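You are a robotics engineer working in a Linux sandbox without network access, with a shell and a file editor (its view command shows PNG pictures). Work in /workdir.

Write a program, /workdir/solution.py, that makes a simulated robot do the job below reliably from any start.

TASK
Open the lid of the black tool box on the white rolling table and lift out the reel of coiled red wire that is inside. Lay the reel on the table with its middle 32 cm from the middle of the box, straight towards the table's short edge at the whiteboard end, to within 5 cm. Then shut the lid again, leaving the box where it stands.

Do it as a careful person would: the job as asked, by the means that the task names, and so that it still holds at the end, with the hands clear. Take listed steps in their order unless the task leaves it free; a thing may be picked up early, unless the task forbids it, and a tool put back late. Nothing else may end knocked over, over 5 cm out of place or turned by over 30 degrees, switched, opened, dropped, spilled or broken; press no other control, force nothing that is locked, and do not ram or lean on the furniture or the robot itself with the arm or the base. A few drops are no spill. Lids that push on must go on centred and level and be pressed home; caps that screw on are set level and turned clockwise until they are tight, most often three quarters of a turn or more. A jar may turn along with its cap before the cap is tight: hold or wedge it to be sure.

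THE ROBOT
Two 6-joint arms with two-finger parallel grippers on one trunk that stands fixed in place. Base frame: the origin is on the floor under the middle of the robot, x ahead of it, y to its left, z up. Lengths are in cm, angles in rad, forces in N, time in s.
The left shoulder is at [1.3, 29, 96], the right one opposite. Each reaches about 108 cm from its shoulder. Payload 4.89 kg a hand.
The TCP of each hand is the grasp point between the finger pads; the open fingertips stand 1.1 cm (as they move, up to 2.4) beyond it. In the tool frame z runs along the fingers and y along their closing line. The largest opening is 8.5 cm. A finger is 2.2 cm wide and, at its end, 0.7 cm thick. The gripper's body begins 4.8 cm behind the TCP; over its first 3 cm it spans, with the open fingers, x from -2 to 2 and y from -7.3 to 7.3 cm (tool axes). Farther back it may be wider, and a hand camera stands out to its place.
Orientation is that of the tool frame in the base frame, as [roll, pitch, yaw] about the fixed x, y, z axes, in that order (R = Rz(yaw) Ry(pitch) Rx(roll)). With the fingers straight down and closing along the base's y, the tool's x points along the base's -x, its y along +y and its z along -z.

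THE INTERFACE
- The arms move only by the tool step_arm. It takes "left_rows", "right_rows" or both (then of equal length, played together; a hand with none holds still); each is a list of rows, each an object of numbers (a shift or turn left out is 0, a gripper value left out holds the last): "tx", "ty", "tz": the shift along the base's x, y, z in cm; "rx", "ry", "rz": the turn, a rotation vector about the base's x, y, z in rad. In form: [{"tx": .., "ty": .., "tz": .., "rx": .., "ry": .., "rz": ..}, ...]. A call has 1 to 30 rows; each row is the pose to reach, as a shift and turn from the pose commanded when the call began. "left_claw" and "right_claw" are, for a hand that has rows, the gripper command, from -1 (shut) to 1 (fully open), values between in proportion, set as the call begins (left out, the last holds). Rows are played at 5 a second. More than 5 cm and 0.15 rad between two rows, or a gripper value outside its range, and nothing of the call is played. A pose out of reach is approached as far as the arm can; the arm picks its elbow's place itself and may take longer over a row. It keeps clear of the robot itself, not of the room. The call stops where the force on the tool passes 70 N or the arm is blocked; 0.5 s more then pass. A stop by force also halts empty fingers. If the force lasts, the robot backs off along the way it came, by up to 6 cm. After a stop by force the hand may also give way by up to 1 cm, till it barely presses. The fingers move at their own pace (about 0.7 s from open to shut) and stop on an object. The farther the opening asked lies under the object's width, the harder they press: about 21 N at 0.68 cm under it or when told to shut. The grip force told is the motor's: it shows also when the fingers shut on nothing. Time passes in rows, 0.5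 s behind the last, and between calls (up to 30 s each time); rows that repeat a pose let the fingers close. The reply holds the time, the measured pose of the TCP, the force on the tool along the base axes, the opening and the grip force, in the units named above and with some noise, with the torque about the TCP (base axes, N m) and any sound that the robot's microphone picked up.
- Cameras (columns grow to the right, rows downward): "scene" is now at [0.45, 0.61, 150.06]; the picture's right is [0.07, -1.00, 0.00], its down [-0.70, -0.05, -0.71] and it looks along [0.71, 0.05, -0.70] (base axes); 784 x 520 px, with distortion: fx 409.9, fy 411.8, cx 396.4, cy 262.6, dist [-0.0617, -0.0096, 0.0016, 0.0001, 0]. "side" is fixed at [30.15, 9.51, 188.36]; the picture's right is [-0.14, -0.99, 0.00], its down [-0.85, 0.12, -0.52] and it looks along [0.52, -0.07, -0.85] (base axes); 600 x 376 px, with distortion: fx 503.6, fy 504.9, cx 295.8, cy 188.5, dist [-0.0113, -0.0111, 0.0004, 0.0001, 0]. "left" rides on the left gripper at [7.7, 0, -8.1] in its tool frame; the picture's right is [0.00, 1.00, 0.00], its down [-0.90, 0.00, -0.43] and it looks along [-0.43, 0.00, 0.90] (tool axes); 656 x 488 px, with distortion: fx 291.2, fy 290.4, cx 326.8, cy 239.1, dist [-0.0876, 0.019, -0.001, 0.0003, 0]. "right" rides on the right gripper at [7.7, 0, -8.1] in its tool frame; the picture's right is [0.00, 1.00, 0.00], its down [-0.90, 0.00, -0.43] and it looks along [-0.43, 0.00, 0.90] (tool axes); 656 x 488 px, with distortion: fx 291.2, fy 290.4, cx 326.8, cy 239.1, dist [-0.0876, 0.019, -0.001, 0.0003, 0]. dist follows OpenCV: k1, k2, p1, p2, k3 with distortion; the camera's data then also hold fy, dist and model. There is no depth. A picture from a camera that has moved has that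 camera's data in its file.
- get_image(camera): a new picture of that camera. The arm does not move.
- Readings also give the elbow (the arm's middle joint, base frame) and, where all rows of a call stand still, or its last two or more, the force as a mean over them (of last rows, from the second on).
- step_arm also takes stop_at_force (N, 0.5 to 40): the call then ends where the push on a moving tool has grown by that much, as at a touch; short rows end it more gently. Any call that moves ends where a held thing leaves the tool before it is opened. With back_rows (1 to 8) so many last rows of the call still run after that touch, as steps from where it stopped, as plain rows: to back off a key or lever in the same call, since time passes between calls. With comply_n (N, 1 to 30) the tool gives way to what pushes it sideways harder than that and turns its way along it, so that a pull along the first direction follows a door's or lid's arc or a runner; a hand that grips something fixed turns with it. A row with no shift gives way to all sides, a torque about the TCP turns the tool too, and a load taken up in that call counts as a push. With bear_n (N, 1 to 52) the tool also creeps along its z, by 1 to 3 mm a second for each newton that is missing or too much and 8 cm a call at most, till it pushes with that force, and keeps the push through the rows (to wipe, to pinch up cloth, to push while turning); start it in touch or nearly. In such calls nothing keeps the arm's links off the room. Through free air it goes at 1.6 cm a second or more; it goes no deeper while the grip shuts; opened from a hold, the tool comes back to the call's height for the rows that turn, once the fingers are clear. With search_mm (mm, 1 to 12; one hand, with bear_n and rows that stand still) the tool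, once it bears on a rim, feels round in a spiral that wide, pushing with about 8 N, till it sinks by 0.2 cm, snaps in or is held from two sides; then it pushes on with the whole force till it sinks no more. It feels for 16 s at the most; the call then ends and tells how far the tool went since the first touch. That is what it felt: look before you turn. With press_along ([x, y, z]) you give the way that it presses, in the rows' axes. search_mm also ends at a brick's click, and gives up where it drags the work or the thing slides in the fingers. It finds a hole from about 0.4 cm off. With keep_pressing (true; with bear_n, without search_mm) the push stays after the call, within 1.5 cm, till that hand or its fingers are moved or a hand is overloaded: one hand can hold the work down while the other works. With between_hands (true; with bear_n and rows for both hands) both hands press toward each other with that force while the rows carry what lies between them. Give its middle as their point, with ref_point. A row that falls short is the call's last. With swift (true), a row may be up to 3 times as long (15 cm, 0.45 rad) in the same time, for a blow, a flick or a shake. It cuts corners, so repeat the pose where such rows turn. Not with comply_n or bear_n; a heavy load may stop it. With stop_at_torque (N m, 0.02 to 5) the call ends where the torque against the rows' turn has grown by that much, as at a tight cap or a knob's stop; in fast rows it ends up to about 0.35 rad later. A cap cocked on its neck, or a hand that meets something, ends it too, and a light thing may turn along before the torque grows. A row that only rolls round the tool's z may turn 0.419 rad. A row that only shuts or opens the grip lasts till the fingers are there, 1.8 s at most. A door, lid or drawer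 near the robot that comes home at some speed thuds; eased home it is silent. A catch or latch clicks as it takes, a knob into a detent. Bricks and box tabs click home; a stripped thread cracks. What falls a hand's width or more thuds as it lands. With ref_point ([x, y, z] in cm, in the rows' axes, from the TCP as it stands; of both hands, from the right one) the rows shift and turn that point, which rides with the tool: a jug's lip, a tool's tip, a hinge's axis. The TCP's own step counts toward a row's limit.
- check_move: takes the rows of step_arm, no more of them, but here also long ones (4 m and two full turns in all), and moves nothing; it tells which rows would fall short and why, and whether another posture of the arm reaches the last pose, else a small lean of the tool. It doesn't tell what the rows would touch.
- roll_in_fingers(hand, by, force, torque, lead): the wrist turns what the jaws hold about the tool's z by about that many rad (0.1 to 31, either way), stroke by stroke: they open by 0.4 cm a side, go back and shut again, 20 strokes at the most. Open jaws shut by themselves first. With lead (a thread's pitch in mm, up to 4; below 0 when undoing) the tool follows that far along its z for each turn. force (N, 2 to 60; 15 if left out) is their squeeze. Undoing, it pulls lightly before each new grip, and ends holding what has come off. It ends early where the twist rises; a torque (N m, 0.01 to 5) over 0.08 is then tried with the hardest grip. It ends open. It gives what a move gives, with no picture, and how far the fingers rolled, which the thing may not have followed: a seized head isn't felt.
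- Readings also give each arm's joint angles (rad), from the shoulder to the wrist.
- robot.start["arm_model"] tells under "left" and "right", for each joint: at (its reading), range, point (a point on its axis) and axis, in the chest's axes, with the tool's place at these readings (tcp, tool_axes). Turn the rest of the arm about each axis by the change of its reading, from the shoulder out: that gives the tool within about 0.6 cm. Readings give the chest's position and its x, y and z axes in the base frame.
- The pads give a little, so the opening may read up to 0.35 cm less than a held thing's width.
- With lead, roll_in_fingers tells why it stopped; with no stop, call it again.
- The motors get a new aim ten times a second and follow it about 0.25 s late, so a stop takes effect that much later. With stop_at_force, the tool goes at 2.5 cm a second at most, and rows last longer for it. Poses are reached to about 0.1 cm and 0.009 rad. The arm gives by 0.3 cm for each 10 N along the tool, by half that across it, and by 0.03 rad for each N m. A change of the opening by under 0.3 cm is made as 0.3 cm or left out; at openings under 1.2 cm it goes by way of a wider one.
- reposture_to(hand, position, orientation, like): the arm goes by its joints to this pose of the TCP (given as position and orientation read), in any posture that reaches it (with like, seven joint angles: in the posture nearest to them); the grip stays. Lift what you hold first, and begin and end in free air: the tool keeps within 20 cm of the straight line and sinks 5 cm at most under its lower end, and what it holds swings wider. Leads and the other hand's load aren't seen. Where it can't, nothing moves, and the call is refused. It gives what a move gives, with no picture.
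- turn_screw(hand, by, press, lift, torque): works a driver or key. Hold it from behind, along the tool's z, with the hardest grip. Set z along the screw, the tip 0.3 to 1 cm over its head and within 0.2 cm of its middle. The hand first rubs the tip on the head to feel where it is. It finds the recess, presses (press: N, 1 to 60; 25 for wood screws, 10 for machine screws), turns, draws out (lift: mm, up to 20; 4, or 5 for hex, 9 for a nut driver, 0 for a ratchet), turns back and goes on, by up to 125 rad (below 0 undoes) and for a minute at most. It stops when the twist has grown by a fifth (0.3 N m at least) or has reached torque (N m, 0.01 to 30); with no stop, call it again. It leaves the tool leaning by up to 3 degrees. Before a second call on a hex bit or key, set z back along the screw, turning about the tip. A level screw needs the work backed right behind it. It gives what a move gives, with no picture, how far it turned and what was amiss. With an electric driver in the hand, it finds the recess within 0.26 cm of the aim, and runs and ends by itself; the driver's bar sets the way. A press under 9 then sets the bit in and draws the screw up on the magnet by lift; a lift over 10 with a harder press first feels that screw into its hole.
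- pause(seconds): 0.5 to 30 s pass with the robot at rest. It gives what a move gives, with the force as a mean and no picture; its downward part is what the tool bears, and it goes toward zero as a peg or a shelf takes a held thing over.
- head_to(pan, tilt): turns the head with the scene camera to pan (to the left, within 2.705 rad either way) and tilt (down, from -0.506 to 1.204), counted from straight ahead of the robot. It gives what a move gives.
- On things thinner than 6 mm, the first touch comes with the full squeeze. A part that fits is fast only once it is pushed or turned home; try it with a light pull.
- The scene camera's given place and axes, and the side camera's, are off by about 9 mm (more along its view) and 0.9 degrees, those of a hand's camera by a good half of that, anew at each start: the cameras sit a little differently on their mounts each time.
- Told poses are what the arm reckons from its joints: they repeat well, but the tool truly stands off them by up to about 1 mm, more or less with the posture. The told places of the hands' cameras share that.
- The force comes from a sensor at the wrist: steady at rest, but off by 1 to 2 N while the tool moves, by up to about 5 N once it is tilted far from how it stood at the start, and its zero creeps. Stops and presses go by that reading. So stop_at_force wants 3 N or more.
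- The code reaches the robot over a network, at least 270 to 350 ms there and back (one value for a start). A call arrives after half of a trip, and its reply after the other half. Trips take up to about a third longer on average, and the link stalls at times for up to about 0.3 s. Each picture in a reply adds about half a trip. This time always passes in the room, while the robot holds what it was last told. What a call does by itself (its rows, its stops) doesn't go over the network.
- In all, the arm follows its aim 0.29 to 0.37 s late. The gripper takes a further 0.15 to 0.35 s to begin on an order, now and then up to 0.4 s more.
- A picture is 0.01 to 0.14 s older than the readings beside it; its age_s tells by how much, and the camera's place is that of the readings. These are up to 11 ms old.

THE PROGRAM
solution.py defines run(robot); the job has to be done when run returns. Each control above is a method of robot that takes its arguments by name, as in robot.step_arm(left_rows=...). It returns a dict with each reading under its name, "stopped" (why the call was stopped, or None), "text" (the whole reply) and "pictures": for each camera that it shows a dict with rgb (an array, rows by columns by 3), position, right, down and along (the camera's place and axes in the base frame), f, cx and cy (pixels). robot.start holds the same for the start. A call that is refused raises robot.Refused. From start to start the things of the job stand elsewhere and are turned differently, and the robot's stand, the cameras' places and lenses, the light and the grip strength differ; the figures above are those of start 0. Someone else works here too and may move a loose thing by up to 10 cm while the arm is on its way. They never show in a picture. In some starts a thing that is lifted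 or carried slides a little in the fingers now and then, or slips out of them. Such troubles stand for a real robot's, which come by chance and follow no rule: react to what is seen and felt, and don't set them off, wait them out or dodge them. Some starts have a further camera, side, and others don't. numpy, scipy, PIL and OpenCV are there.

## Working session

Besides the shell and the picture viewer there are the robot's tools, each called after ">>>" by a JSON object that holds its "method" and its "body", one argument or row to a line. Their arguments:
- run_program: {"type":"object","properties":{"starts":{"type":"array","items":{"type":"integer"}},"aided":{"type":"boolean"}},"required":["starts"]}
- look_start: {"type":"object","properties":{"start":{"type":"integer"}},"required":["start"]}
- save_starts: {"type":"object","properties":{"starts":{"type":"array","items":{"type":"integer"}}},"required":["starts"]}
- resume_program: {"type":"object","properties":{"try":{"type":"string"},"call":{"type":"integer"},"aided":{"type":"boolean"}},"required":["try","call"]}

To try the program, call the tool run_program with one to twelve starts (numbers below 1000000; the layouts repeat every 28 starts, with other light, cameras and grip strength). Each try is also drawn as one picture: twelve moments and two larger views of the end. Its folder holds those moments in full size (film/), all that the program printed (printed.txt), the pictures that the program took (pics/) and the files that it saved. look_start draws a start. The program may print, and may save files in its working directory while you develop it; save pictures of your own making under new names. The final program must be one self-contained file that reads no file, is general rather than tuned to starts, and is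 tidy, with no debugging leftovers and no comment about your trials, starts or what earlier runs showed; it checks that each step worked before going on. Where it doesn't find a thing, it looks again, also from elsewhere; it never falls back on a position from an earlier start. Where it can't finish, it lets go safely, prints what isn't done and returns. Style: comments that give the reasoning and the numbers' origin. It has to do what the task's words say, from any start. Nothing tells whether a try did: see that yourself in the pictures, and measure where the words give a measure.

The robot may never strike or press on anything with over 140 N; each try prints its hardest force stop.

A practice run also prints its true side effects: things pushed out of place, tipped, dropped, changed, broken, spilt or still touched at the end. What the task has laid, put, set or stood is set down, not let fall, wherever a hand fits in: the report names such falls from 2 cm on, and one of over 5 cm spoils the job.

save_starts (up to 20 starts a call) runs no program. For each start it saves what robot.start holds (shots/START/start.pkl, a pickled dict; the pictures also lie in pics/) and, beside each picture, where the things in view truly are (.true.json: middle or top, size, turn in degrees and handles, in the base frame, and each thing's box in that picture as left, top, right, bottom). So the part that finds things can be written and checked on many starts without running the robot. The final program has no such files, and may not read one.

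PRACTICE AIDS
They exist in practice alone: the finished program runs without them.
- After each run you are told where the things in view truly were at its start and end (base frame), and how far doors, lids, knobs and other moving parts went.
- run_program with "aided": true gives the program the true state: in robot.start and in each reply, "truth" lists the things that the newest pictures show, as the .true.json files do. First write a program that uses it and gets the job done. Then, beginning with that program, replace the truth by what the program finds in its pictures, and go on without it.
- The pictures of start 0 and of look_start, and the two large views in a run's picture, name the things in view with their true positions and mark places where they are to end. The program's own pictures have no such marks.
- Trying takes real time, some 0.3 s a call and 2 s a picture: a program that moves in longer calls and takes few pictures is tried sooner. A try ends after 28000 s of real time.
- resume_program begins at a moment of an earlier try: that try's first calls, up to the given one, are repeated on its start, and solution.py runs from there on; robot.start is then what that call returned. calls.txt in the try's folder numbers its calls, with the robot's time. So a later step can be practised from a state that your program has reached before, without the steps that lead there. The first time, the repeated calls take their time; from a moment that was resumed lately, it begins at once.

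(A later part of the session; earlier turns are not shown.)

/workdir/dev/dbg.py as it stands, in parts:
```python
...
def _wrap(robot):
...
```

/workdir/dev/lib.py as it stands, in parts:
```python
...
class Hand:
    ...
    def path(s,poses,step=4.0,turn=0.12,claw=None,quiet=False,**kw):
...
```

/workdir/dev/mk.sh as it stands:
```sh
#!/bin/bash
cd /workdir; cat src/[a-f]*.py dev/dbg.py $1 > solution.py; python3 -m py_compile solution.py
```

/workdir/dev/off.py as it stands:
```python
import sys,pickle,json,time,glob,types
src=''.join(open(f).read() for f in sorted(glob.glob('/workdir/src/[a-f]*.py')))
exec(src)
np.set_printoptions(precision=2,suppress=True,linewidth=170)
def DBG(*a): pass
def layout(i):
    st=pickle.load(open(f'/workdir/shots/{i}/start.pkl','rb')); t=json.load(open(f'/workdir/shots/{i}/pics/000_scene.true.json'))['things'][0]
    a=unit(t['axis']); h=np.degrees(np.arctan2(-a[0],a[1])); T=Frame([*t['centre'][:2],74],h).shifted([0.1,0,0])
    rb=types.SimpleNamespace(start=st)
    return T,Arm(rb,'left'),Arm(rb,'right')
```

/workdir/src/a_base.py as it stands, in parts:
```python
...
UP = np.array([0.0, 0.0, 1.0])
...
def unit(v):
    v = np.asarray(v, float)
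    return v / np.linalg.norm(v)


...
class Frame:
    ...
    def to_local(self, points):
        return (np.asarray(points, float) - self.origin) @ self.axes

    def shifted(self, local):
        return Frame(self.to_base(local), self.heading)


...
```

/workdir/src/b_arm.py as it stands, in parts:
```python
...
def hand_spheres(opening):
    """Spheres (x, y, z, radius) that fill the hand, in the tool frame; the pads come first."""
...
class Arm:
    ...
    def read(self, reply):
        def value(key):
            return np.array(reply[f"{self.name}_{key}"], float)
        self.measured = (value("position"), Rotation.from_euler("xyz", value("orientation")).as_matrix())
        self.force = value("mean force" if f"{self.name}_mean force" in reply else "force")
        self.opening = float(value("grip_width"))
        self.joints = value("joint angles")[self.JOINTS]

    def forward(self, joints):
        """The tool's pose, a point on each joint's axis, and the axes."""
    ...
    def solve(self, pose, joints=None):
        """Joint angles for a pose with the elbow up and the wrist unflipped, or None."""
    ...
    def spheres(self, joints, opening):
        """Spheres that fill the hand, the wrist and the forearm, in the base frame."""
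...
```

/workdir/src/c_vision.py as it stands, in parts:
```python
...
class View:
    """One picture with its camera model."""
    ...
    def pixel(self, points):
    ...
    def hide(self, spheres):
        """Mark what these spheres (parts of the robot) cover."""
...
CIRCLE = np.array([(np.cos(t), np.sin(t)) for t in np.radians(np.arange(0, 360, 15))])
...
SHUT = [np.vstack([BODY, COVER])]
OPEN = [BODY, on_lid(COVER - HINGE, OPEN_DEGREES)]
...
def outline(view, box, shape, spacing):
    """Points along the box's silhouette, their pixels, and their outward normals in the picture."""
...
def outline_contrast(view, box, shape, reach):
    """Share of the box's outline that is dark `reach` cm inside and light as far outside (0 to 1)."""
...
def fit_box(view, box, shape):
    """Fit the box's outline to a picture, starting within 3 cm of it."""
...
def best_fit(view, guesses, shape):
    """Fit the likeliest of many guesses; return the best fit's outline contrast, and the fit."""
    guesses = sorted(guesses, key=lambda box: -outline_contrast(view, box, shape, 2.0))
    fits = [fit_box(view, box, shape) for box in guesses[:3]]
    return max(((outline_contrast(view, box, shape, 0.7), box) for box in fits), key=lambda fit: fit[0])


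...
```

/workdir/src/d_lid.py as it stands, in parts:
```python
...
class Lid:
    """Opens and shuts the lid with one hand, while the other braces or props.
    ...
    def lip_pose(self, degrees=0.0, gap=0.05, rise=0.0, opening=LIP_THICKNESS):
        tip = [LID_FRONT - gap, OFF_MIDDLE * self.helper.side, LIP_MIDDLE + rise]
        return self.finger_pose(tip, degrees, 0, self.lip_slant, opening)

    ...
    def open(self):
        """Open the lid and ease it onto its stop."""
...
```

>>> {"method": "run_program", "body": {
  "starts": [3,15,22,27]
}}

```text
start 3: the program ran to its end; ended at 269 s after 111 calls; force stops 0; side effects: none; picture: runs/020_start3/film.png
truly, at the start (base frame, cm): tool box lid middle [80.7, 8.4, 90.7], turned to -0.0 degrees (shut 0.0, open 105.0); rolling table top top [108.7, 17.2, 74.0], turned -135.0 degrees
truly, at the end (base frame, cm): tool box lid middle [93.0, -4.3, 95.7], turned to 105.0 degrees (shut 0.0, open 105.0); wire reel middle [75.0, 2.4, 75.8], turned -135.0 degrees; rolling table top top [108.7, 17.2, 74.0], turned -135.0 degrees; tool box middle [80.7, 8.1, 80.1], turned -135.0 degrees
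truly, parts that move: tool box lid turns from 0 (shut) to 105 (open) degrees: -0 at the start, -0 to 105 on the way, 105 at the end
rce', "right joints allow a turn about the tool's z of"]
locate 0.5809519841120794 0.4909465945496851
survey [ 0.02 -1.27  0.  ] -3.4894821511339273 False
lip w 3.64 F [0.48 0.51 4.2 ]
popped w 0.79 F [ 3.25  0.1  -5.41]
propped w 0.79 F [-0.18  3.87 -2.84] [ 0.02  0.02 -0.45]
changed w 1.33 F [ 0.5  -0.07  0.02]
open w 5.04 F [ 0.16 -0.11  0.1 ]
locate 0.5583230560901118 0.5089965576821185
survey [-0.24  2.41  0.  ] -1.5798522698608792 False
first w 0.0 F [0.4  0.44 0.7 ] -0.9680278266313422
pressed w 0.0 F [-0.23  0.34  0.5 ] -3.7980278266313547
then w 0.0 F [-0.09  0.35 -0.3 ] 1.0319721733686578
Easing off, as the fingers did not meet the lid's top.
   >> left hand out of reach, approached as far as the arm can: row 9 (row 9: joint 3 at its end (1 is at the shoulder); short by 1.2 cm and 0.0 rad) ['left hand out of reach, approached as far as the arm can']
locate 0.5655474370839645 0.5340956541208121
survey [0.14 0.35 0.  ] -0.9922757392094681 False
first w 0.0 F [0.12 0.43 0.4 ] -0.9780278266313474
pressed w 0.0 F [0.05 0.5  0.3 ] -3.7380278266313525
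then w 0.0 F [ 0.05  0.36 -0.4 ] 1.0319721733686578
Easing off, as the fingers did not meet the lid's top.
   >> left hand out of reach, approached as far as the arm can: row 9 (row 9: joint 3 at its end (1 is at the shoulder); short by 1.1 cm and 0.0 rad) []
locate 0.5608941650390625 0.5323754852893305
survey [0.13 0.43 0.  ] -1.0227040679906523 False
first w 0.0 F [0.49 0.09 0.5 ] -1.0880278266313468
pressed w 0.0 F [0.34 0.37 0.6 ] -3.8080278266313456
then w 0.0 F [ 0.56  0.17 -0.4 ] 0.9619721733686504
Easing off, as the fingers did not meet the lid's top.
   >> left hand out of reach, approached as far as the arm can: row 9 (row 9: joint 3 at its end (1 is at the shoulder); short by 1.1 cm and 0.0 rad) []
locate 0.5413267098221124 0.5263933222344581
survey [0.1 0.4 0. ] -1.048268876294486 False
first w 0.0 F [0.42 0.16 0.3 ] -0.9480278266313462
pressed w 0.0 F [0.28 0.15 0.3 ] -3.7780278266313445
then w 0.0 F [ 0.42  0.02 -0.2 ] 1.0419721733686487
Easing off, as the fingers did not meet the lid's top.
   >> left hand out of reach, approached as far as the arm can: row 9 (row 9: joint 3 at its end (1 is at the shoulder); short by 1.1 cm and 0.0 rad) []
locate 0.5776807823959662 0.5622096252441406
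survey [-0.11  0.45  0.  ] -0.9198747067635438 False
Stopped, as the lid would not open. Not done: open the lid; lay the reel on the table; shut the lid; see that the reel is still on its place; park the hands

start 15: the program ran to its end; ended at 287 s after 111 calls; force stops 0; side effects: none; picture: runs/020_start15/film.png
truly, at the start (base frame, cm): tool box lid middle [89.9, 33.6, 90.7], turned to -0.0 degrees (shut 0.0, open 105.0); rolling table top top [103.5, 59.4, 74.0], turned -90.0 degrees
truly, at the end (base frame, cm): tool box lid middle [90.0, 33.6, 90.7], turned to -0.0 degrees (shut 0.0, open 105.0); wire reel middle [89.8, 1.3, 75.4], turned -60.0 degrees; rolling table top top [103.5, 59.4, 74.0], turned -90.0 degrees
truly, parts that move: tool box lid turns from 0 (shut) to 105 (open) degrees: -0 at the start, -0 to 105 on the way, -0 at the end
   >> left_mean force: [-0.53, -0.12, 0.36] ['left_mean force', 'right_mean force', "right joints allow a turn about the tool's z of"]
locate 0.697597989169034 0.576288750831117
survey [-1.48 -0.94  0.  ] 0.384586019303371 False
lip w 3.63 F [ 1.68 -1.43  1.3 ]
popped w 0.8 F [4.06 2.06 0.79]
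propped w 0.8 F [-0.04 -1.34 -2.39] [-0.01 -0.01 -0.53]
changed w 1.32 F [ 0.39  0.12 -0.01]
open w 5.04 F [-0.72  1.47  0.61]
locate 0.538880878024631 0.9049655021505153
survey [-0.32  0.45  0.  ] -0.5285216537753294 True
table -1.0 55.074944
reel [ 0.1  -7.65  1.34  1.6   0.45  0.08]
plan left 16 300.0 330.0
reel [ 0.25 -7.8   1.88  1.92  0.63  0.12]
gripped 5.56
carried 5.56
landed True [-0.03 -0.19 -0.07] 5.56
reel [ -0.8  -31.95   0.75   1.84   0.25   0.19]
locate 0.5879105586631626 0.8999209403991699
survey [-0.3   0.43  0.  ] -0.5738263975671739 True
regrip w 1.28 F [ 2.29 -0.11  1.63]
propped w 1.32 F [ 2.04  2.39 -0.12] [-0.03  0.07 -0.44]
before w 3.57 F [-0.42  0.56 -0.47]
felt w 3.57 F [-1.13 -0.03  0.53]
changed w 0.8 F [-0.51  0.02  0.04]
ajar w 0.8 F [-1.52  0.9   0.42]
away w 3.57 F [ 1.13 -1.29 -0.09]
first w 0.0 F [-0.45  0.14  1.81] 0.8669721733686515
   >> heard: click ['heard', 'stopped in row 14 (left hand)']
pressed w 0.0 F [-0.35  0.14  5.01] 0.12697217336865663
then w 0.0 F [-1.25  0.05  1.21] 0.1069721733686606
locate 0.6964377608953738 0.5103044712797125
survey [-0.45 -0.07  0.  ] 0.6328240671678693 False
table -1.0 51.347683
reel [ -1.1  -31.95   0.49   1.42   0.16   0.17]
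The reel lies on its place and the lid is shut.

start 22: the program ran to its end; ended at 272 s after 110 calls; force stops 0; side effects: none; picture: runs/020_start22/film.png
truly, at the start (base frame, cm): tool box lid middle [84.9, 18.4, 90.7], turned to -0.0 degrees (shut 0.0, open 105.0); rolling table top top [98.5, 44.4, 74.0], turned -90.0 degrees
truly, at the end (base frame, cm): tool box lid middle [85.0, 18.4, 90.7], turned to -0.0 degrees (shut 0.0, open 105.0); wire reel middle [85.3, -14.1, 75.4], turned -30.0 degrees; rolling table top top [98.5, 44.4, 74.0], turned -90.0 degrees
truly, parts that move: tool box lid turns from 0 (shut) to 105 (open) degrees: -0 at the start, -0 to 105 on the way, -0 at the end
   >> left_mean force: [0.66, -0.83, -0.6] ['left_mean force', 'right_mean force', "right joints allow a turn about the tool's z of"]
locate 0.8778237735523897 0.6144057909647623
survey [-0.56  0.17  0.  ] 0.18732809585655563 False
lip w 3.65 F [-0.2 -0.   0.9]
popped w 0.81 F [ 2.6   0.32 -3.33]
propped w 0.81 F [ 1.96 -1.22 -3.07] [ 0.01 -0.01 -0.36]
changed w 1.33 F [ 0.34 -0.15 -0.02]
open w 5.05 F [ 0.49  1.42 -0.44]
locate 0.5185195634949882 0.9035552004550366
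survey [-0.09 -0.27  0.  ] 0.8174194934531397 True
table 0.0 55.2983
reel [ 0.25 -8.1   1.29  1.63  0.43  0.1 ]
plan left 24 270.0 330.0
reel [-0.05 -7.5   1.7   1.85  0.57  0.12]
gripped 5.6
carried 5.6
landed True [ 0.09 -0.06  0.06] 5.6
reel [ -0.2  -32.25   1.08   1.91   0.36   0.33]
locate 0.5701999664306641 0.9124687512715658
survey [-0.13 -0.25  0.  ] 0.6372084389863663 True
regrip w 1.28 F [2.02 0.17 2.3 ]
propped w 1.33 F [-0.18 -1.27  1.9 ] [ 0.01 -0.01 -0.29]
before w 3.65 F [0.6  0.61 0.84]
felt w 3.68 F [-0.    0.41  0.74]
changed w 0.81 F [ 0.28 -0.05  0.47]
ajar w 0.81 F [-3.13 -0.15  1.35]
away w 3.65 F [ 0.34 -0.23  0.04]
first w 0.0 F [ 0.34 -1.13  1.94] 0.7969721733686441
   >> heard: click ['heard', 'stopped in row 14 (left hand)']
pressed w 0.0 F [-0.36 -1.13  2.64] 0.14697217336863844
then w 0.0 F [ 0.95 -1.33  0.84] 0.1069721733686464
locate 0.8639203239889706 0.5108062977693519
survey [-0.31  0.06  0.  ] 0.026518906029469103 False
table 0.0 57.833702
reel [  0.1  -32.4    0.92   1.47   0.31   0.27]
The reel lies on its place and the lid is shut.

start 27: the program ran to its end; ended at 417 s after 171 calls; force stops 0; side effects: none; picture: runs/020_start27/film.png
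truly, at the start (base frame, cm): tool box lid middle [84.9, -0.7, 90.7], turned to -0.0 degrees (shut 0.0, open 105.0); rolling table top top [98.5, 25.3, 74.0], turned -90.0 degrees
truly, at the end (base frame, cm): tool box lid middle [87.3, -1.2, 90.7], turned to -0.0 degrees (shut 0.0, open 105.0); wire reel middle [87.1, -34.3, 75.4], turned -86.0 degrees; rolling table top top [100.5, 25.3, 74.0], turned -90.0 degrees
truly, parts that move: tool box lid turns from 0 (shut) to 105 (open) degrees: -0 at the start, -0 to 105 on the way, -0 at the end
earm leant on something, up to 17 N']
locate 0.6184342831981425 0.4272717067173549
survey [ 0.76 -1.77  0.  ] -0.33001402305632466 False
first w 0.0 F [-0.2  -0.09  1.3 ] 0.11197217336865606
pressed w 0.0 F [-1.81 -0.13  3.4 ] 0.11197217336865606
then w 0.0 F [-0.2   0.11  1.2 ] 0.12197217336864696
   >> the right forearm leant on something, up to 36 N ['the right forearm leant on something, up to 36 N', 'stopped in row 13 (right hand)']
lip w 3.59 F [-1.71 -0.14 -0.2 ]
popped w 0.8 F [ 3.35 -1.78 -1.66]
propped w 0.8 F [ 0.18 -1.98 -0.75] [ 0.    0.03 -0.43]
changed w 1.36 F [0.57 0.12 0.1 ]
open w 5.08 F [ 0.6  -0.13  1.2 ]
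locate 0.44052901357974644 0.627392053604126
survey [-0.4   1.55  0.  ] -2.1954440658287235 True
table -2.0 56.56971
reel [ 0.1  -6.75  0.86  1.83  0.29  0.09]
plan right 8 60.0 60.0
reel [ 1.   -6.15  1.45  1.71  0.48  0.19]
gripped 5.61
   >> heard: thud ['heard', 'stopped in row 28 (right hand)']
landed True [-0.02 -0.06  0.15] 0.0
Looking for the reel again, as the right hand ended 2.1 cm off its aim (stopped in row 28 (right hand): the held thing left the tool; the commanded pose is now the measured one).
reel [ -0.05 -28.05   1.53   2.21   0.51   0.24]
plan right 0 60.0 60.0
reel [  0.1  -28.05   0.66   1.81   0.22   0.13]
gripped 5.56
carried 5.56
landed True [0.06 0.01 0.07] 5.56
reel [ -0.35 -32.55   0.74   1.82   0.25   0.11]
locate 0.4675445189842811 0.6298629605040258
survey [1.07 1.64 0.  ] 2.759627190844999 True
regrip w 1.11 F [-0.39  0.08 -0.01]
propped w 1.32 F [-4.48  7.38  5.48] [-0.13 -0.06 -1.09]
before w 3.63 F [ 1.39 -0.98 -0.34]
felt w 3.63 F [ 1.18 -1.06 -0.44]
changed w 1.01 F [-0.64 -0.11  0.03]
ajar w 0.97 F [-5.02  1.53 -0.25]
away w 3.59 F [-2.37  1.74 -0.69]
Easing off, as the left arm cannot reach [ 81.  -1. 102.].
locate 0.5223518654152199 0.5705658594767252
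survey [-2.19 -0.87  0.  ] -0.3373921707314711 True
Easing off, as the jaws shut to 0.0 cm, which does not fit the lid.
locate 0.5910658544423629 0.4834885199864705
survey [0.8  0.69 0.  ] -2.5242026703164826 False
first w 0.0 F [ 0.06 -0.51  1.7 ] 0.8969721733686384
   >> heard: click ['stopped in row 14 (right hand)']
pressed w 0.0 F [0. 0. 2.] 0.13697217336863332
then w 0.0 F [-0.79  0.16  0.8 ] 0.14697217336863844
locate 0.6430904621980629 0.48577197392781574
survey [0.71 0.25 0.  ] -1.2959267066457292 False
table 26.0 42.948246
table -3.0 45.68605
reel [ -1.55 -34.35   1.13   1.64   0.38   0.62]
The reel lies on its place and the lid is shut.
```

```bash
cd /workdir && head -20 runs/020_start27/printed.txt; head -40 runs/020_start27/calls.txt | cut -c1-220; ls runs/020_start3/pics
```

```text
   >> left_mean force: [0.11, 0.1, -0.18] ['left_mean force', 'right_mean force', "left joints allow a turn about the tool's z of"]
locate 0.62361881189179 0.512115665510589
survey [-4.2  -0.14  0.  ] 2.1131157094525346 False
   >> the right forearm leant on something, up to 34 N ['the right forearm leant on something, up to 34 N']
Easing off, as the fingers did not meet the lid's front.
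   >> the right forearm leant on something, up to 18 N []
   >> the right forearm leant on something, up to 17 N ['the right forearm leant on something, up to 17 N']
locate 0.6184342831981425 0.4272717067173549
survey [ 0.76 -1.77  0.  ] -0.33001402305632466 False
first w 0.0 F [-0.2  -0.09  1.3 ] 0.11197217336865606
pressed w 0.0 F [-1.81 -0.13  3.4 ] 0.11197217336865606
then w 0.0 F [-0.2   0.11  1.2 ] 0.12197217336864696
   >> the right forearm leant on something, up to 36 N ['the right forearm leant on something, up to 36 N', 'stopped in row 13 (right hand)']
lip w 3.59 F [-1.71 -0.14 -0.2 ]
popped w 0.8 F [ 3.35 -1.78 -1.66]
propped w 0.8 F [ 0.18 -1.98 -0.75] [ 0.    0.03 -0.43]
changed w 1.36 F [0.57 0.12 0.1 ]
open w 5.08 F [ 0.6  -0.13  1.2 ]
locate 0.44052901357974644 0.627392053604126
survey [-0.4   1.55  0.  ] -2.1954440658287235 True
1 2.0 s step_arm
2 4.2 s step_arm
3 5.7 s head_to
4 6.0 s get_image
5 8.6 s step_arm
6 12.9 s step_arm
7 13.2 s get_image
8 15.0 s step_arm
9 20.4 s step_arm
10 21.9 s step_arm
11 28.5 s step_arm
12 29.6 s step_arm
13 31.1 s step_arm
14 36.9 s step_arm
15 39.4 s step_arm
16 42.1 s step_arm
17 44.9 s step_arm
18 46.9 s step_arm
19 52.0 s step_arm
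20 52.4 s get_image
21 54.3 s step_arm
22 56.8 s step_arm
23 58.5 s step_arm
24 60.1 s step_arm
25 63.8 s step_arm
26 65.3 s step_arm
27 68.0 s step_arm
28 69.4 s step_arm
29 70.9 s step_arm
30 73.3 s step_arm
31 74.8 s step_arm
32 80.4 s step_arm
33 81.9 s step_arm
34 88.5 s step_arm
35 89.6 s step_arm
36 91.1 s step_arm
37 96.3 s step_arm
38 97.7 s step_arm
39 99.2 s step_arm
40 102.7 s step_arm
000_left.json
000_left.png
000_right.json
000_right.png
000_scene.json
000_scene.png
000_side.json
000_side.png
005_scene.json
005_scene.png
009_left.json
009_left.png
069_left.json
069_left.png
088_left.json
088_left.png
107_left.json
107_left.png
125_left.json
125_left.png
143_left.json
143_left.png
```

View /workdir/runs/020_start27/film.png

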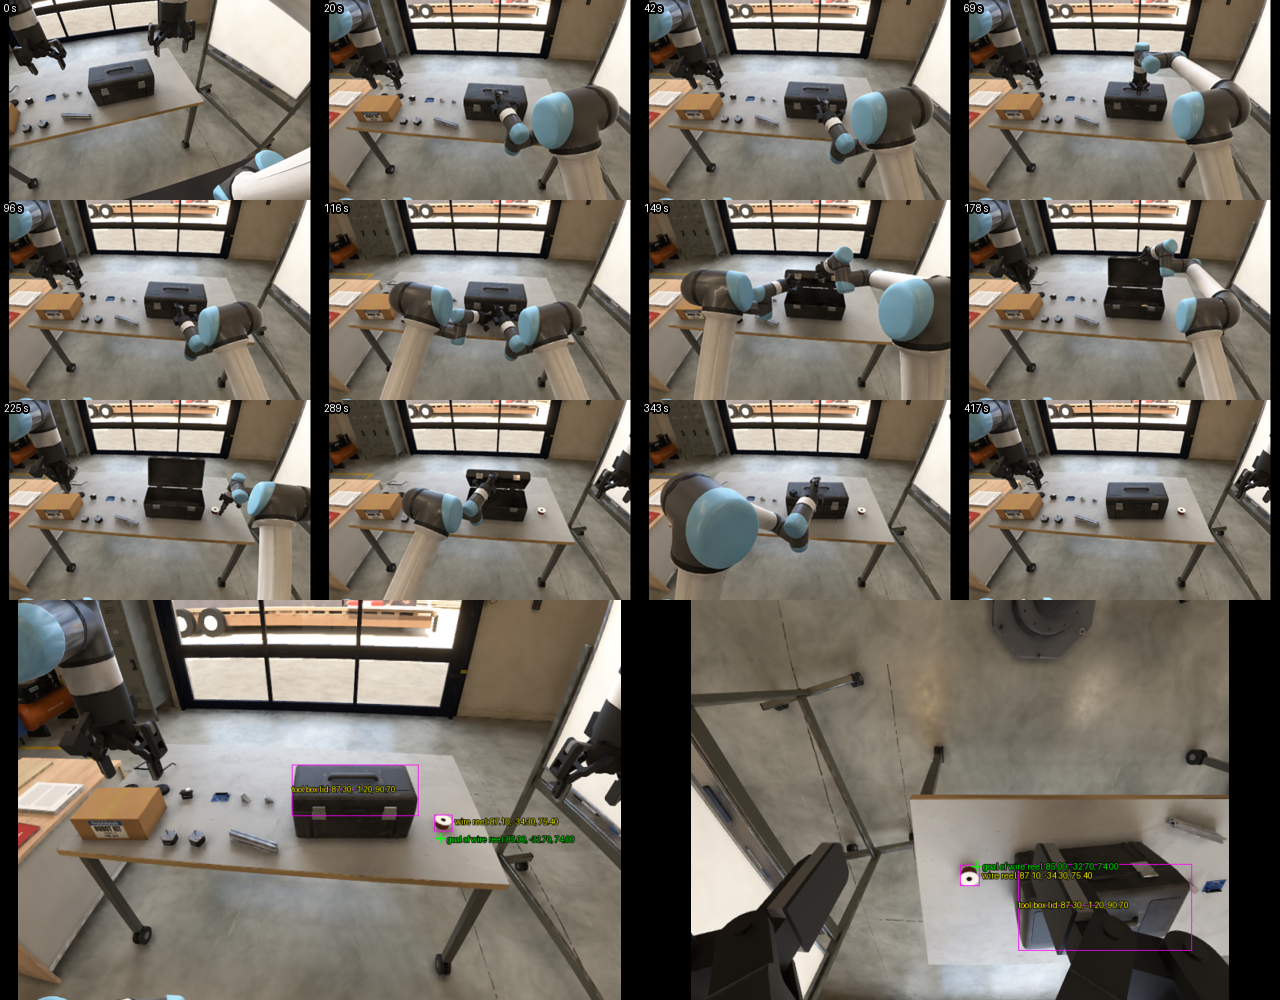

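```bash
cd /workdir && cat > dev/pic.py <<'E'
exec(open('/workdir/dev/off.py').read())
from PIL import Image
def load(path):
    d=json.load(open(path[:-4]+'.json')); d['rgb']=np.array(Image.open(path).convert('RGB')); v=View(d); v.raw=d
    return v
def hand_mask(v,op=8.5):
    # tool pose from the camera's
    M=np.array([[0,1,0],[-.9,0,-.43],[-.43,0,.9]]); M=Rotation.from_matrix(M).as_matrix()
    axes=v.axes.T@M; place=v.place-axes@[7.7,0,-8.1]; h=hand_spheres(op)[:12]
    v.hide(np.c_[place+h[:,:3]@axes.T,h[:,3]]); return v
def draw(v,items,scale=1.5,gain=1.0):
    im=np.clip(255*(v.rgb/255)**0.6*gain,0,255).astype(np.uint8).copy(); im[v.hidden>0]=im[v.hidden>0]//2+np.array([0,0,60],np.uint8)
    im=cv2.resize(im,None,fx=scale,fy=scale)
    for box,shape,col in items:
        for p in outline(v,box,shape,1.0)[1]: cv2.circle(im,tuple(int(round(x)) for x in (p+.5)*scale-.5),1,col,-1)
    return im
E
cat > dev/t1.py <<'E'
exec(open('/workdir/dev/pic.py').read())
ims=[]
for i,f,shape in ((27,'020_start27/pics/008_right',SHUT),(3,'020_start3/pics/009_left',SHUT),(3,'020_start3/pics/069_left',OPEN),(27,'020_start27/pics/005_scene',SHUT)):
    fs=glob.glob('runs/'+f.rsplit('/',1)[0]+'/*.png')
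    if 'runs/'+f+'.png' not in fs: print(sorted(fs)); continue
    box,L,R=layout(i); v=load('runs/'+f+'.png')
    if 'scene' not in f: hand_mask(v)
    b=fit_box(v,box,shape); c,b2=best_fit(v,[box.shifted([u, w, 0]) for u, w in itertools.product(range(-12, 13, 3), repeat=2)],shape)
    print(f,outline_contrast(v,box,shape,.7),box.to_local(b.origin),b.heading-box.heading,c,box.to_local(b2.origin))
    ims.append(cv2.resize(draw(v,[(box,shape,(0,255,0)),(b2,shape,(255,0,0))]),(820,610)))
while len(ims)<4: ims.append(ims[0]*0)
Image.fromarray(np.vstack([np.hstack(ims[:2]),np.hstack(ims[2:])])).save('dev/v.png')
box,L,R=layout(27); lid=Lid(box,R,L)
for gap in (6,2.5,0):
    q=R.solve(lid.lip_pose(gap=gap)); B=R.spheres(q,3.6); print(gap,q); print(np.c_[box.to_local(B[22:32,:3]),B[22:32,3]])
E
python3 dev/t1.py
```

```text
['runs/020_start27/pics/000_left.png', 'runs/020_start27/pics/000_right.png', 'runs/020_start27/pics/000_scene.png', 'runs/020_start27/pics/000_side.png', 'runs/020_start27/pics/005_scene.png', 'runs/020_start27/pics/009_right.png', 'runs/020_start27/pics/027_right.png', 'runs/020_start27/pics/104_right.png', 'runs/020_start27/pics/107_right.png', 'runs/020_start27/pics/122_right.png', 'runs/020_start27/pics/125_right.png', 'runs/020_start27/pics/138_right.png', 'runs/020_start27/pics/141_right.png', 'runs/020_start27/pics/176_left.png', 'runs/020_start27/pics/189_right.png', 'runs/020_start27/pics/204_right.png', 'runs/020_start27/pics/207_right.png']
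020_start3/pics/009_left 0.48978326834884345 [ 0.78 -0.44  0.  ] -1.1289103577396347 0.5800206477825458 [ 0.78 -0.44  0.  ]
020_start3/pics/069_left 0.6679805119832357 [-0.23  0.39  0.  ] -0.10999667840189176 0.6097204735938538 [-0.23  0.39  0.  ]
020_start27/pics/005_scene 0.44743253473649947 [4.43 1.42 0.  ] 0.6743083985654645 0.703665482370477 [4.46 0.24 0.  ]
6 [ 0.47  1.11  1.76  4.44  1.69 -1.57]
[[-41.76  -7.29   9.     4.2 ]
 [-41.76  -7.29   5.     4.2 ]
 [-41.76  -7.29   1.5    4.2 ]
 [-40.03 -10.68   3.     4.8 ]
 [-38.3  -14.08   3.     4.8 ]
 [-36.57 -17.47   3.     5.8 ]
 [-35.42 -19.73   3.     5.8 ]
 [-36.93 -19.08   6.77   4.8 ]
 [-38.13 -19.69  11.63   4.8 ]
 [-39.33 -20.31  16.49   4.8 ]]
2.5 [ 0.44  1.13  1.67  4.38  1.66 -1.57]
[[-38.25  -7.29   9.     4.2 ]
 [-38.26  -7.29   5.     4.2 ]
 [-38.26  -7.29   1.5    4.2 ]
 [-36.63 -10.74   3.     4.8 ]
 [-35.01 -14.18   3.     4.8 ]
 [-33.38 -17.62   3.     5.8 ]
 [-32.3  -19.92   3.     5.8 ]
 [-34.01 -19.32   6.7    4.8 ]
 [-35.5  -20.03  11.46   4.8 ]
 [-37.   -20.74  16.22   4.8 ]]
0 [ 0.42  1.15  1.61  4.33  1.64 -1.57]
[[-35.75  -7.29   9.     4.2 ]
 [-35.76  -7.29   5.     4.2 ]
 [-35.76  -7.29   1.49   4.2 ]
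 [-34.2  -10.77   3.     4.8 ]
 [-32.65 -14.24   3.     4.8 ]
 [-31.09 -17.72   3.     5.8 ]
 [-30.05 -20.04   3.     5.8 ]
 [-31.9  -19.47   6.63   4.8 ]
 [-33.62 -20.24  11.31   4.8 ]
 [-35.33 -21.01  15.99   4.8 ]]
```

```bash
cd /workdir && sed -i 's#008_right#009_right#' dev/t1.py && python3 dev/t1.py | head -4
```

```text
020_start27/pics/009_right 0.49377300864771795 [0.25 0.08 0.  ] 2.4589630117641503 0.6238187823379249 [0.25 0.08 0.  ]
020_start3/pics/009_left 0.48978326834884345 [ 0.78 -0.44  0.  ] -1.1289103577396347 0.5800206477825458 [ 0.78 -0.44  0.  ]
020_start3/pics/069_left 0.6679805119832357 [-0.23  0.39  0.  ] -0.10999667840189176 0.6097204735938538 [-0.23  0.39  0.  ]
020_start27/pics/005_scene 0.44743253473649947 [4.43 1.42 0.  ] 0.6743083985654645 0.703665482370477 [4.46 0.24 0.  ]
```

View /workdir/dev/v.png

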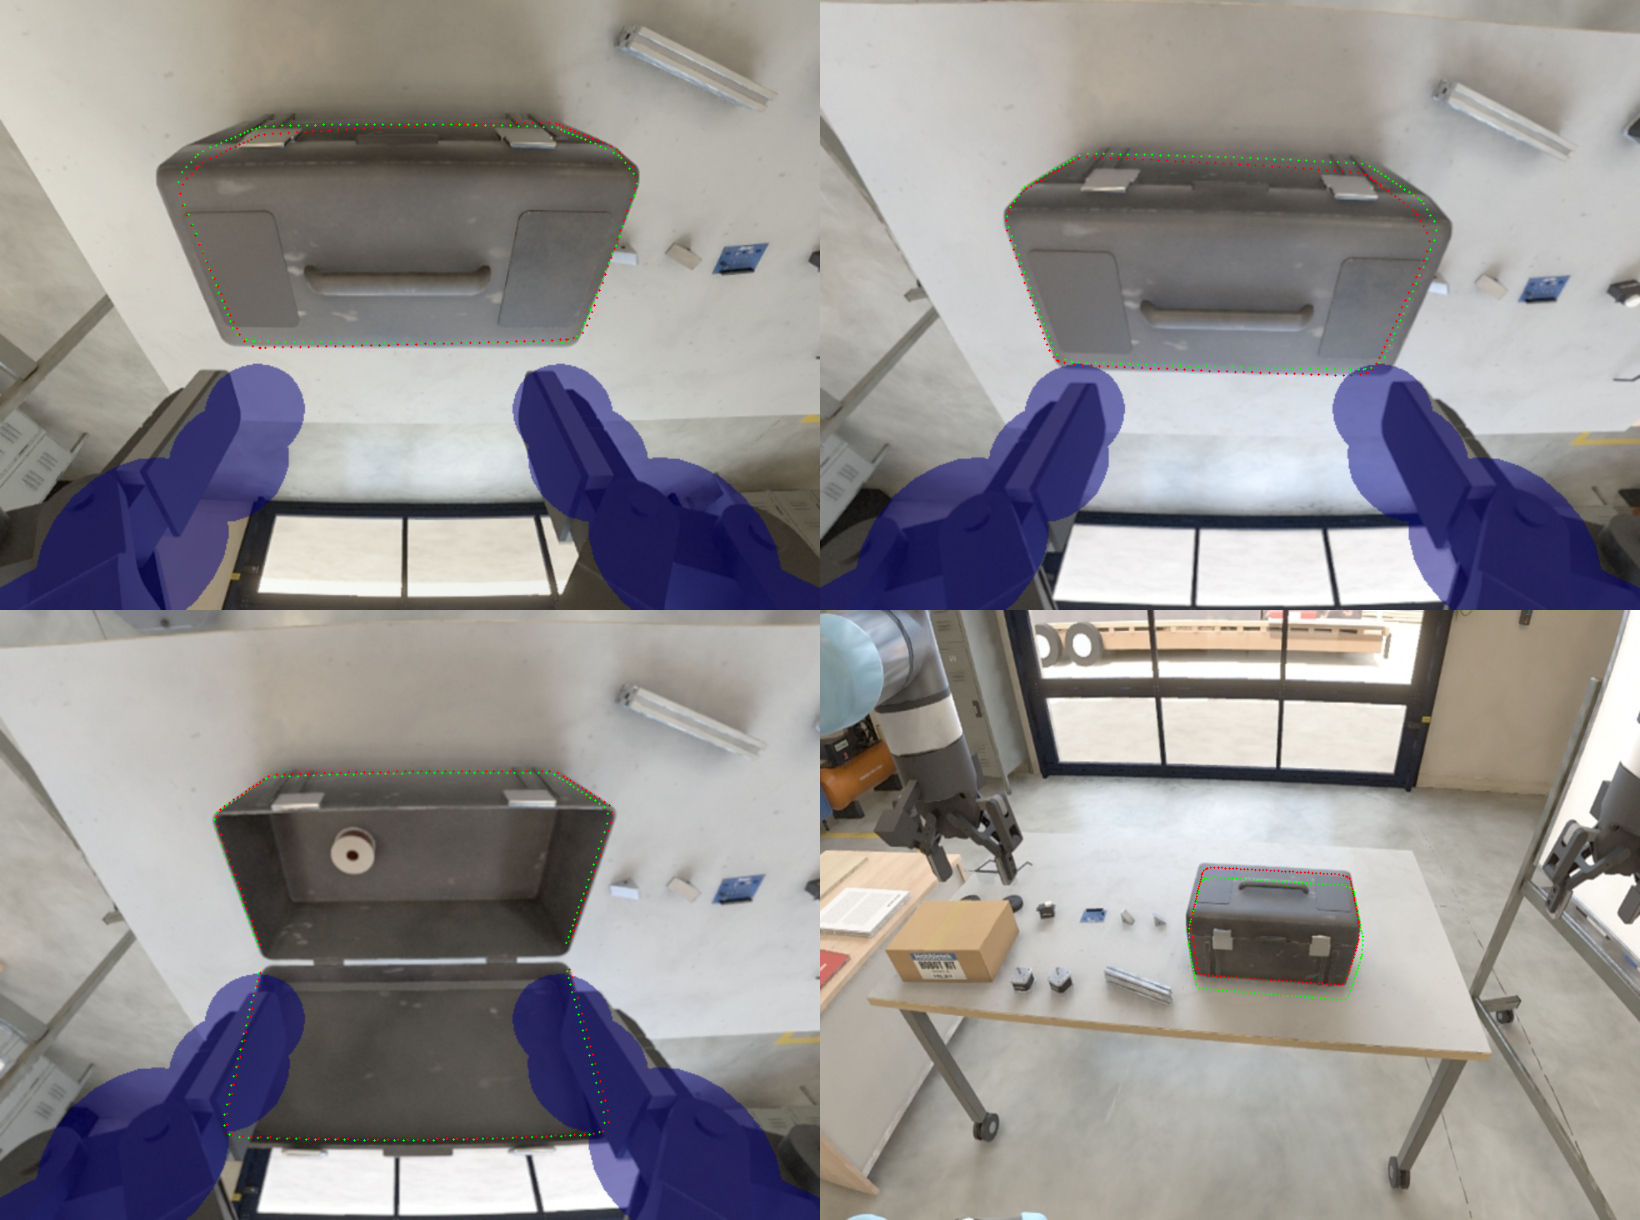

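```bash
cd /workdir && cat > dev/r4.py <<'E'

def run(robot):
    _wrap(robot)
    print(robot.start['text'][-900:])
    L,R=Arm2(robot,'left'),Arm2(robot,'right')
E
cat > dev/r4.py <<'E'

def run(robot):
    print(robot.start['text'][-1500:])
    print([ (t['name'],t.get('top'),t.get('centre')) for t in robot.get_image(camera='side').get('truth',[])])
    robot.head_to(pan=-0.35,tilt=1.0)
    r=robot.get_image(camera='scene'); print([ (t['name'],t.get('top'),t.get('centre')) for t in r.get('truth',[])])
    r=robot.get_image(camera='left')
E
dev/mk.sh dev/r4.py
```

```text
(no output)
```

>>> {"method": "resume_program", "body": {
  "try": "020_start27",
  "call": 14,
  "aided": true
}}

```text
start 27: the program ran to its end; ended at 40 s after 4 calls; force stops 0; side effects: cart is still touched; picture: runs/021_start27/film.png
truly, at the start (base frame, cm): tool box lid middle [84.9, -0.7, 90.7], turned to -0.0 degrees (shut 0.0, open 105.0); rolling table top top [98.5, 25.3, 74.0], turned -90.0 degrees
truly, at the end (base frame, cm): tool box lid middle [86.8, -0.7, 90.7], turned to -0.0 degrees (shut 0.0, open 105.0); rolling table top top [100.4, 25.3, 74.0], turned -90.0 degrees; tool box middle [86.9, -0.7, 80.1], turned -90.0 degrees; aluminium profile middle [71.1, 30.7, 77.0], turned -107.0 degrees; aluminium profile middle [71.1, 30.8, 75.0], turned -107.0 degrees; corner bracket middle [94.7, 30.9, 75.6], turned -65.0 degrees; rolling table middle [100.4, 25.3, 39.5], turned -90.0 degrees
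truly, parts that move: tool box lid turns from 0 (shut) to 105 (open) degrees: -0 at the start, -0 to -0 on the way, -0 at the end
time_s: 36.9
left_position: [41.93, 38.0, 122.05]
left_orientation: [3.142, 0.0, -3.141]
left_force: [-0.1, -0.1, -0.5]
left_ft_torque: [0.02, -0.02, 0.0]
left_grip_width: 8.53
left_gripper_force: 0.1
left_joint angles: [-0.269, -0.34, 0.0, 1.649, 1.307, 1.571, -0.269]
left_elbow: [-7.49, 37.59, 136.11]
right_position: [73.73, 0.05, 86.9]
right_orientation: [-1.572, -0.003, -1.178]
right_force: [-1.0, -0.3, -1.5]
right_ft_torque: [0.22, -0.12, 0.01]
right_grip_width: 3.59
right_gripper_force: 0.1
right_joint angles: [0.384, 1.161, 0.0, 1.578, 4.307, 1.562, -1.574]
right_elbow: [41.9, -26.8, 113.0]
right joints allow a turn about the tool's z of: [4.538, -1.396]
the right forearm leant on something, up to 34 N
chest position: [-0.03, -0.02, 96.0]
chest axes: [[1.0, 0.0, 0.0003], [0.0, 1.0, 0.0], [-0.0003, 0.0, 1.0]]
head pan, tilt: [0.098, 0.649]
[('tool box lid', None, [86.8, -0.7, 90.7]), ('rolling table top', [100.4, 25.3, 74.0], None), ('tool box', None, [86.9, -0.7, 80.1]), ('aluminium profile', None, [71.1, 30.7, 77.0]), ('aluminium profile', None, [71.1, 30.8, 75.0]), ('corner bracket', None, [94.7, 30.9, 75.6]), ('rolling table', None, [100.4, 25.3, 39.5])]
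[('tool box lid', None, [86.8, -0.7, 90.7]), ('rolling table top', [100.4, 25.3, 74.0], None), ('tool box', None, [86.9, -0.7, 80.1]), ('aluminium profile', None, [71.1, 30.7, 77.0]), ('aluminium profile', None, [71.1, 30.8, 75.0]), ('corner bracket', None, [94.7, 30.9, 75.6]), ('rolling table', None, [100.4, 25.3, 39.5])]
```

```bash
cd /workdir && ls runs/021_start27/pics && python3 - <<'E'
from PIL import Image
import glob
fs=sorted(glob.glob('runs/021_start27/pics/*.png'))[-3:]
print(fs)
ims=[Image.open(f).convert('RGB') for f in fs]
W=Image.new('RGB',(1600,1100))
x=[(0,0),(800,0),(0,560)]
for im,p in zip(ims,x): W.paste(im.resize((800,int(800*im.height/im.width))),p)
W.save('dev/v.png')
E
```

```text
021_side.json
021_side.png
023_scene.json
023_scene.png
024_left.json
024_left.png
['runs/021_start27/pics/021_side.png', 'runs/021_start27/pics/023_scene.png', 'runs/021_start27/pics/024_left.png']
```

View /workdir/dev/v.png

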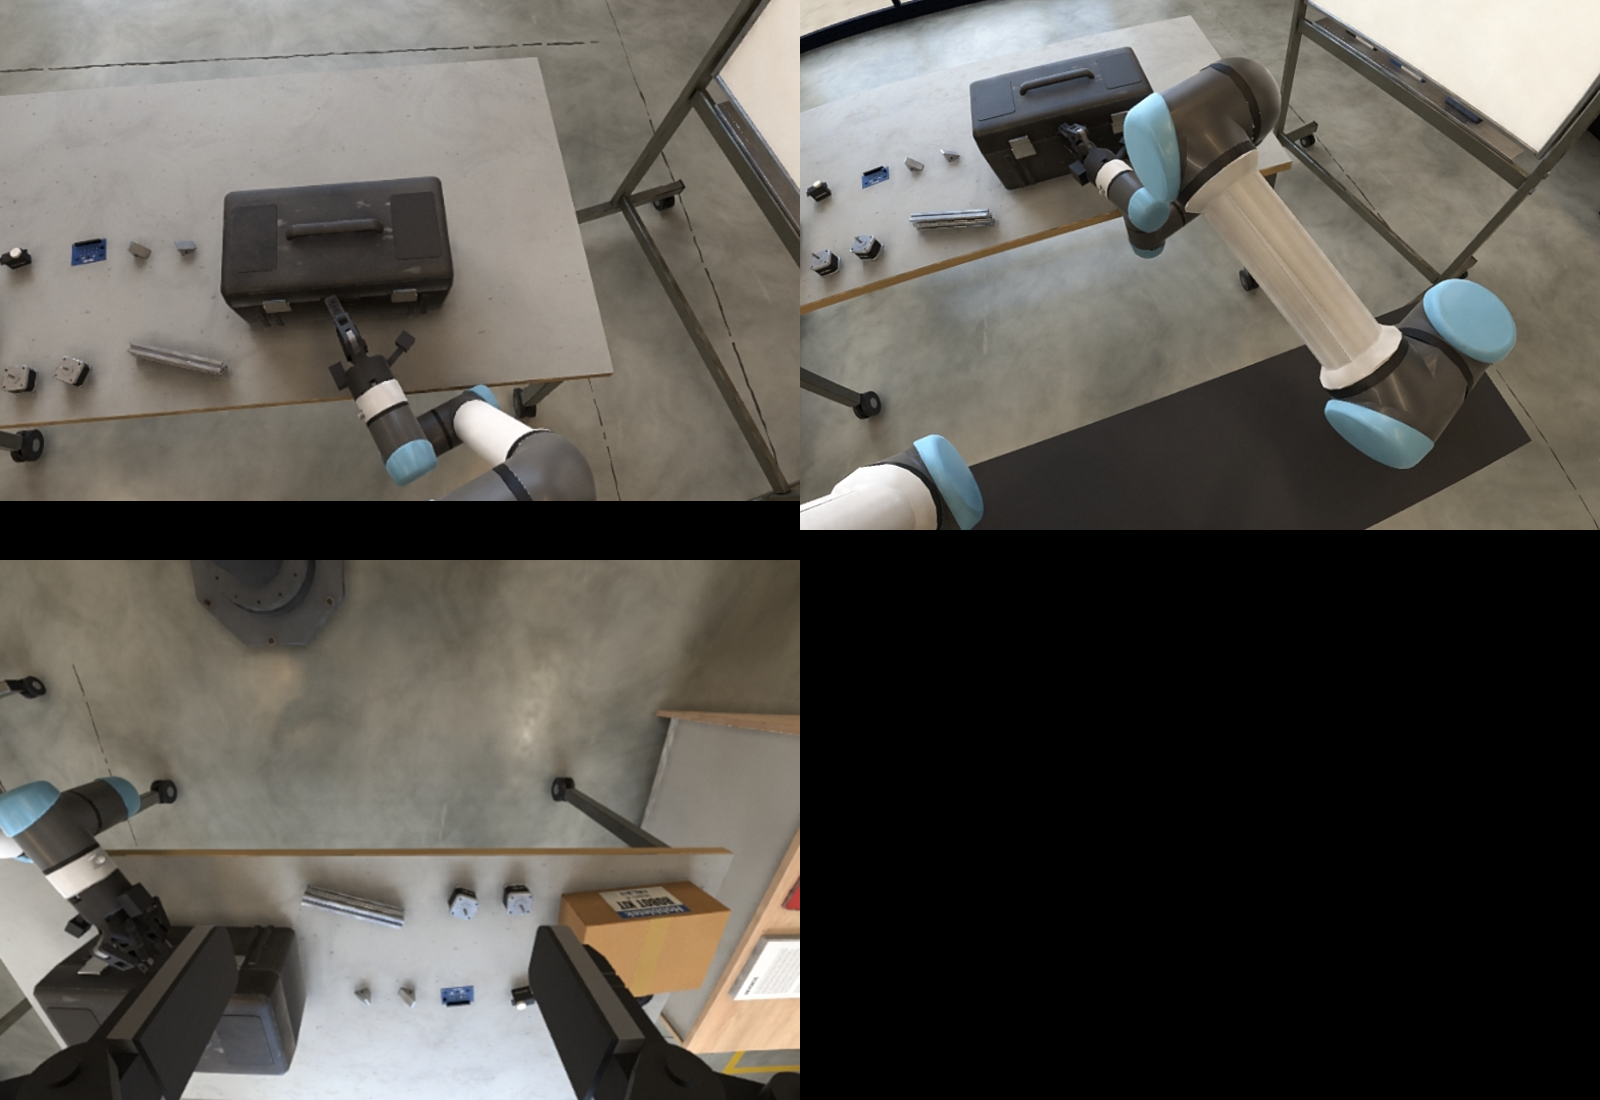

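```bash
cd /workdir && cat > dev/t2.py <<'E'
exec(open('/workdir/dev/pic.py').read())
box,L,R=layout(27)
q=np.array([0.384,1.161,1.578,4.307,1.562,-1.574]); (p,ax),pts,sp=R.forward(q); print(p); print(pts); print(sp)
B=R.spheres(q,3.6); print(B[22:32]); print('len',np.linalg.norm(pts[4]-pts[3]))
ims=[]
for f,crop in (('021_side',(230,220,470,376)),('024_left',(0,130,200,260))):
    v=load(f'runs/021_start27/pics/{f}.png'); s=6
    im=cv2.resize(np.clip(255*(v.rgb/255)**.6,0,255).astype(np.uint8),None,fx=s,fy=s,interpolation=cv2.INTER_CUBIC)
    a=unit(pts[3]-pts[4]); e1=unit(np.cross(a,UP)); e2=np.cross(a,e1)
    for d,col in ((0,(255,0,0)),(4,(0,255,0)),(8,(255,255,0))):
        for r in (5.0,):
            for px in v.pixel(pts[3]+d*a+r*(np.outer(CIRCLE[:,0],e1)+np.outer(CIRCLE[:,1],e2))): cv2.circle(im,tuple(int(x) for x in (px+.5)*s),2,col,-1)
    for px in v.pixel([[64.4,y,74] for y in range(-40,20,2)]+[p,p-24.2*ax[:,2]]): cv2.circle(im,tuple(int(x) for x in (px+.5)*s),3,(255,0,255),-1)
    c=np.array(crop)*s; ims.append(cv2.resize(im[c[1]:c[3],c[0]:c[2]],(900,585)))
Image.fromarray(np.hstack(ims)).save('dev/v.png')
E
python3 dev/t2.py
```

```text
[73.76  0.04 86.81]
[[  6.   -42.02  96.  ]
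 [  0.83 -29.22  96.  ]
 [ 41.88 -26.77 112.93]
 [ 56.13 -21.01  76.87]
 [ 51.37  -9.24  76.87]
 [ 60.64  -5.39  86.84]]
[[ 0.    0.    1.  ]
 [-0.37  0.93  0.  ]
 [-0.37  0.93 -0.  ]
 [ 0.37 -0.93 -0.  ]
 [-0.   -0.   -1.  ]
 [ 0.92  0.38 -0.  ]]
[[ 51.39  -9.23  82.87   4.2 ]
 [ 51.38  -9.24  78.87   4.2 ]
 [ 51.37  -9.24  75.37   4.2 ]
 [ 52.8  -12.77  76.87   4.8 ]
 [ 54.22 -16.3   76.87   4.8 ]
 [ 55.65 -19.83  76.87   5.8 ]
 [ 56.6  -22.18  76.87   5.8 ]
 [ 54.7  -21.58  80.48   4.8 ]
 [ 52.87 -22.32  85.11   4.8 ]
 [ 51.04 -23.07  89.75   4.8 ]]
len 12.69208414721553
```

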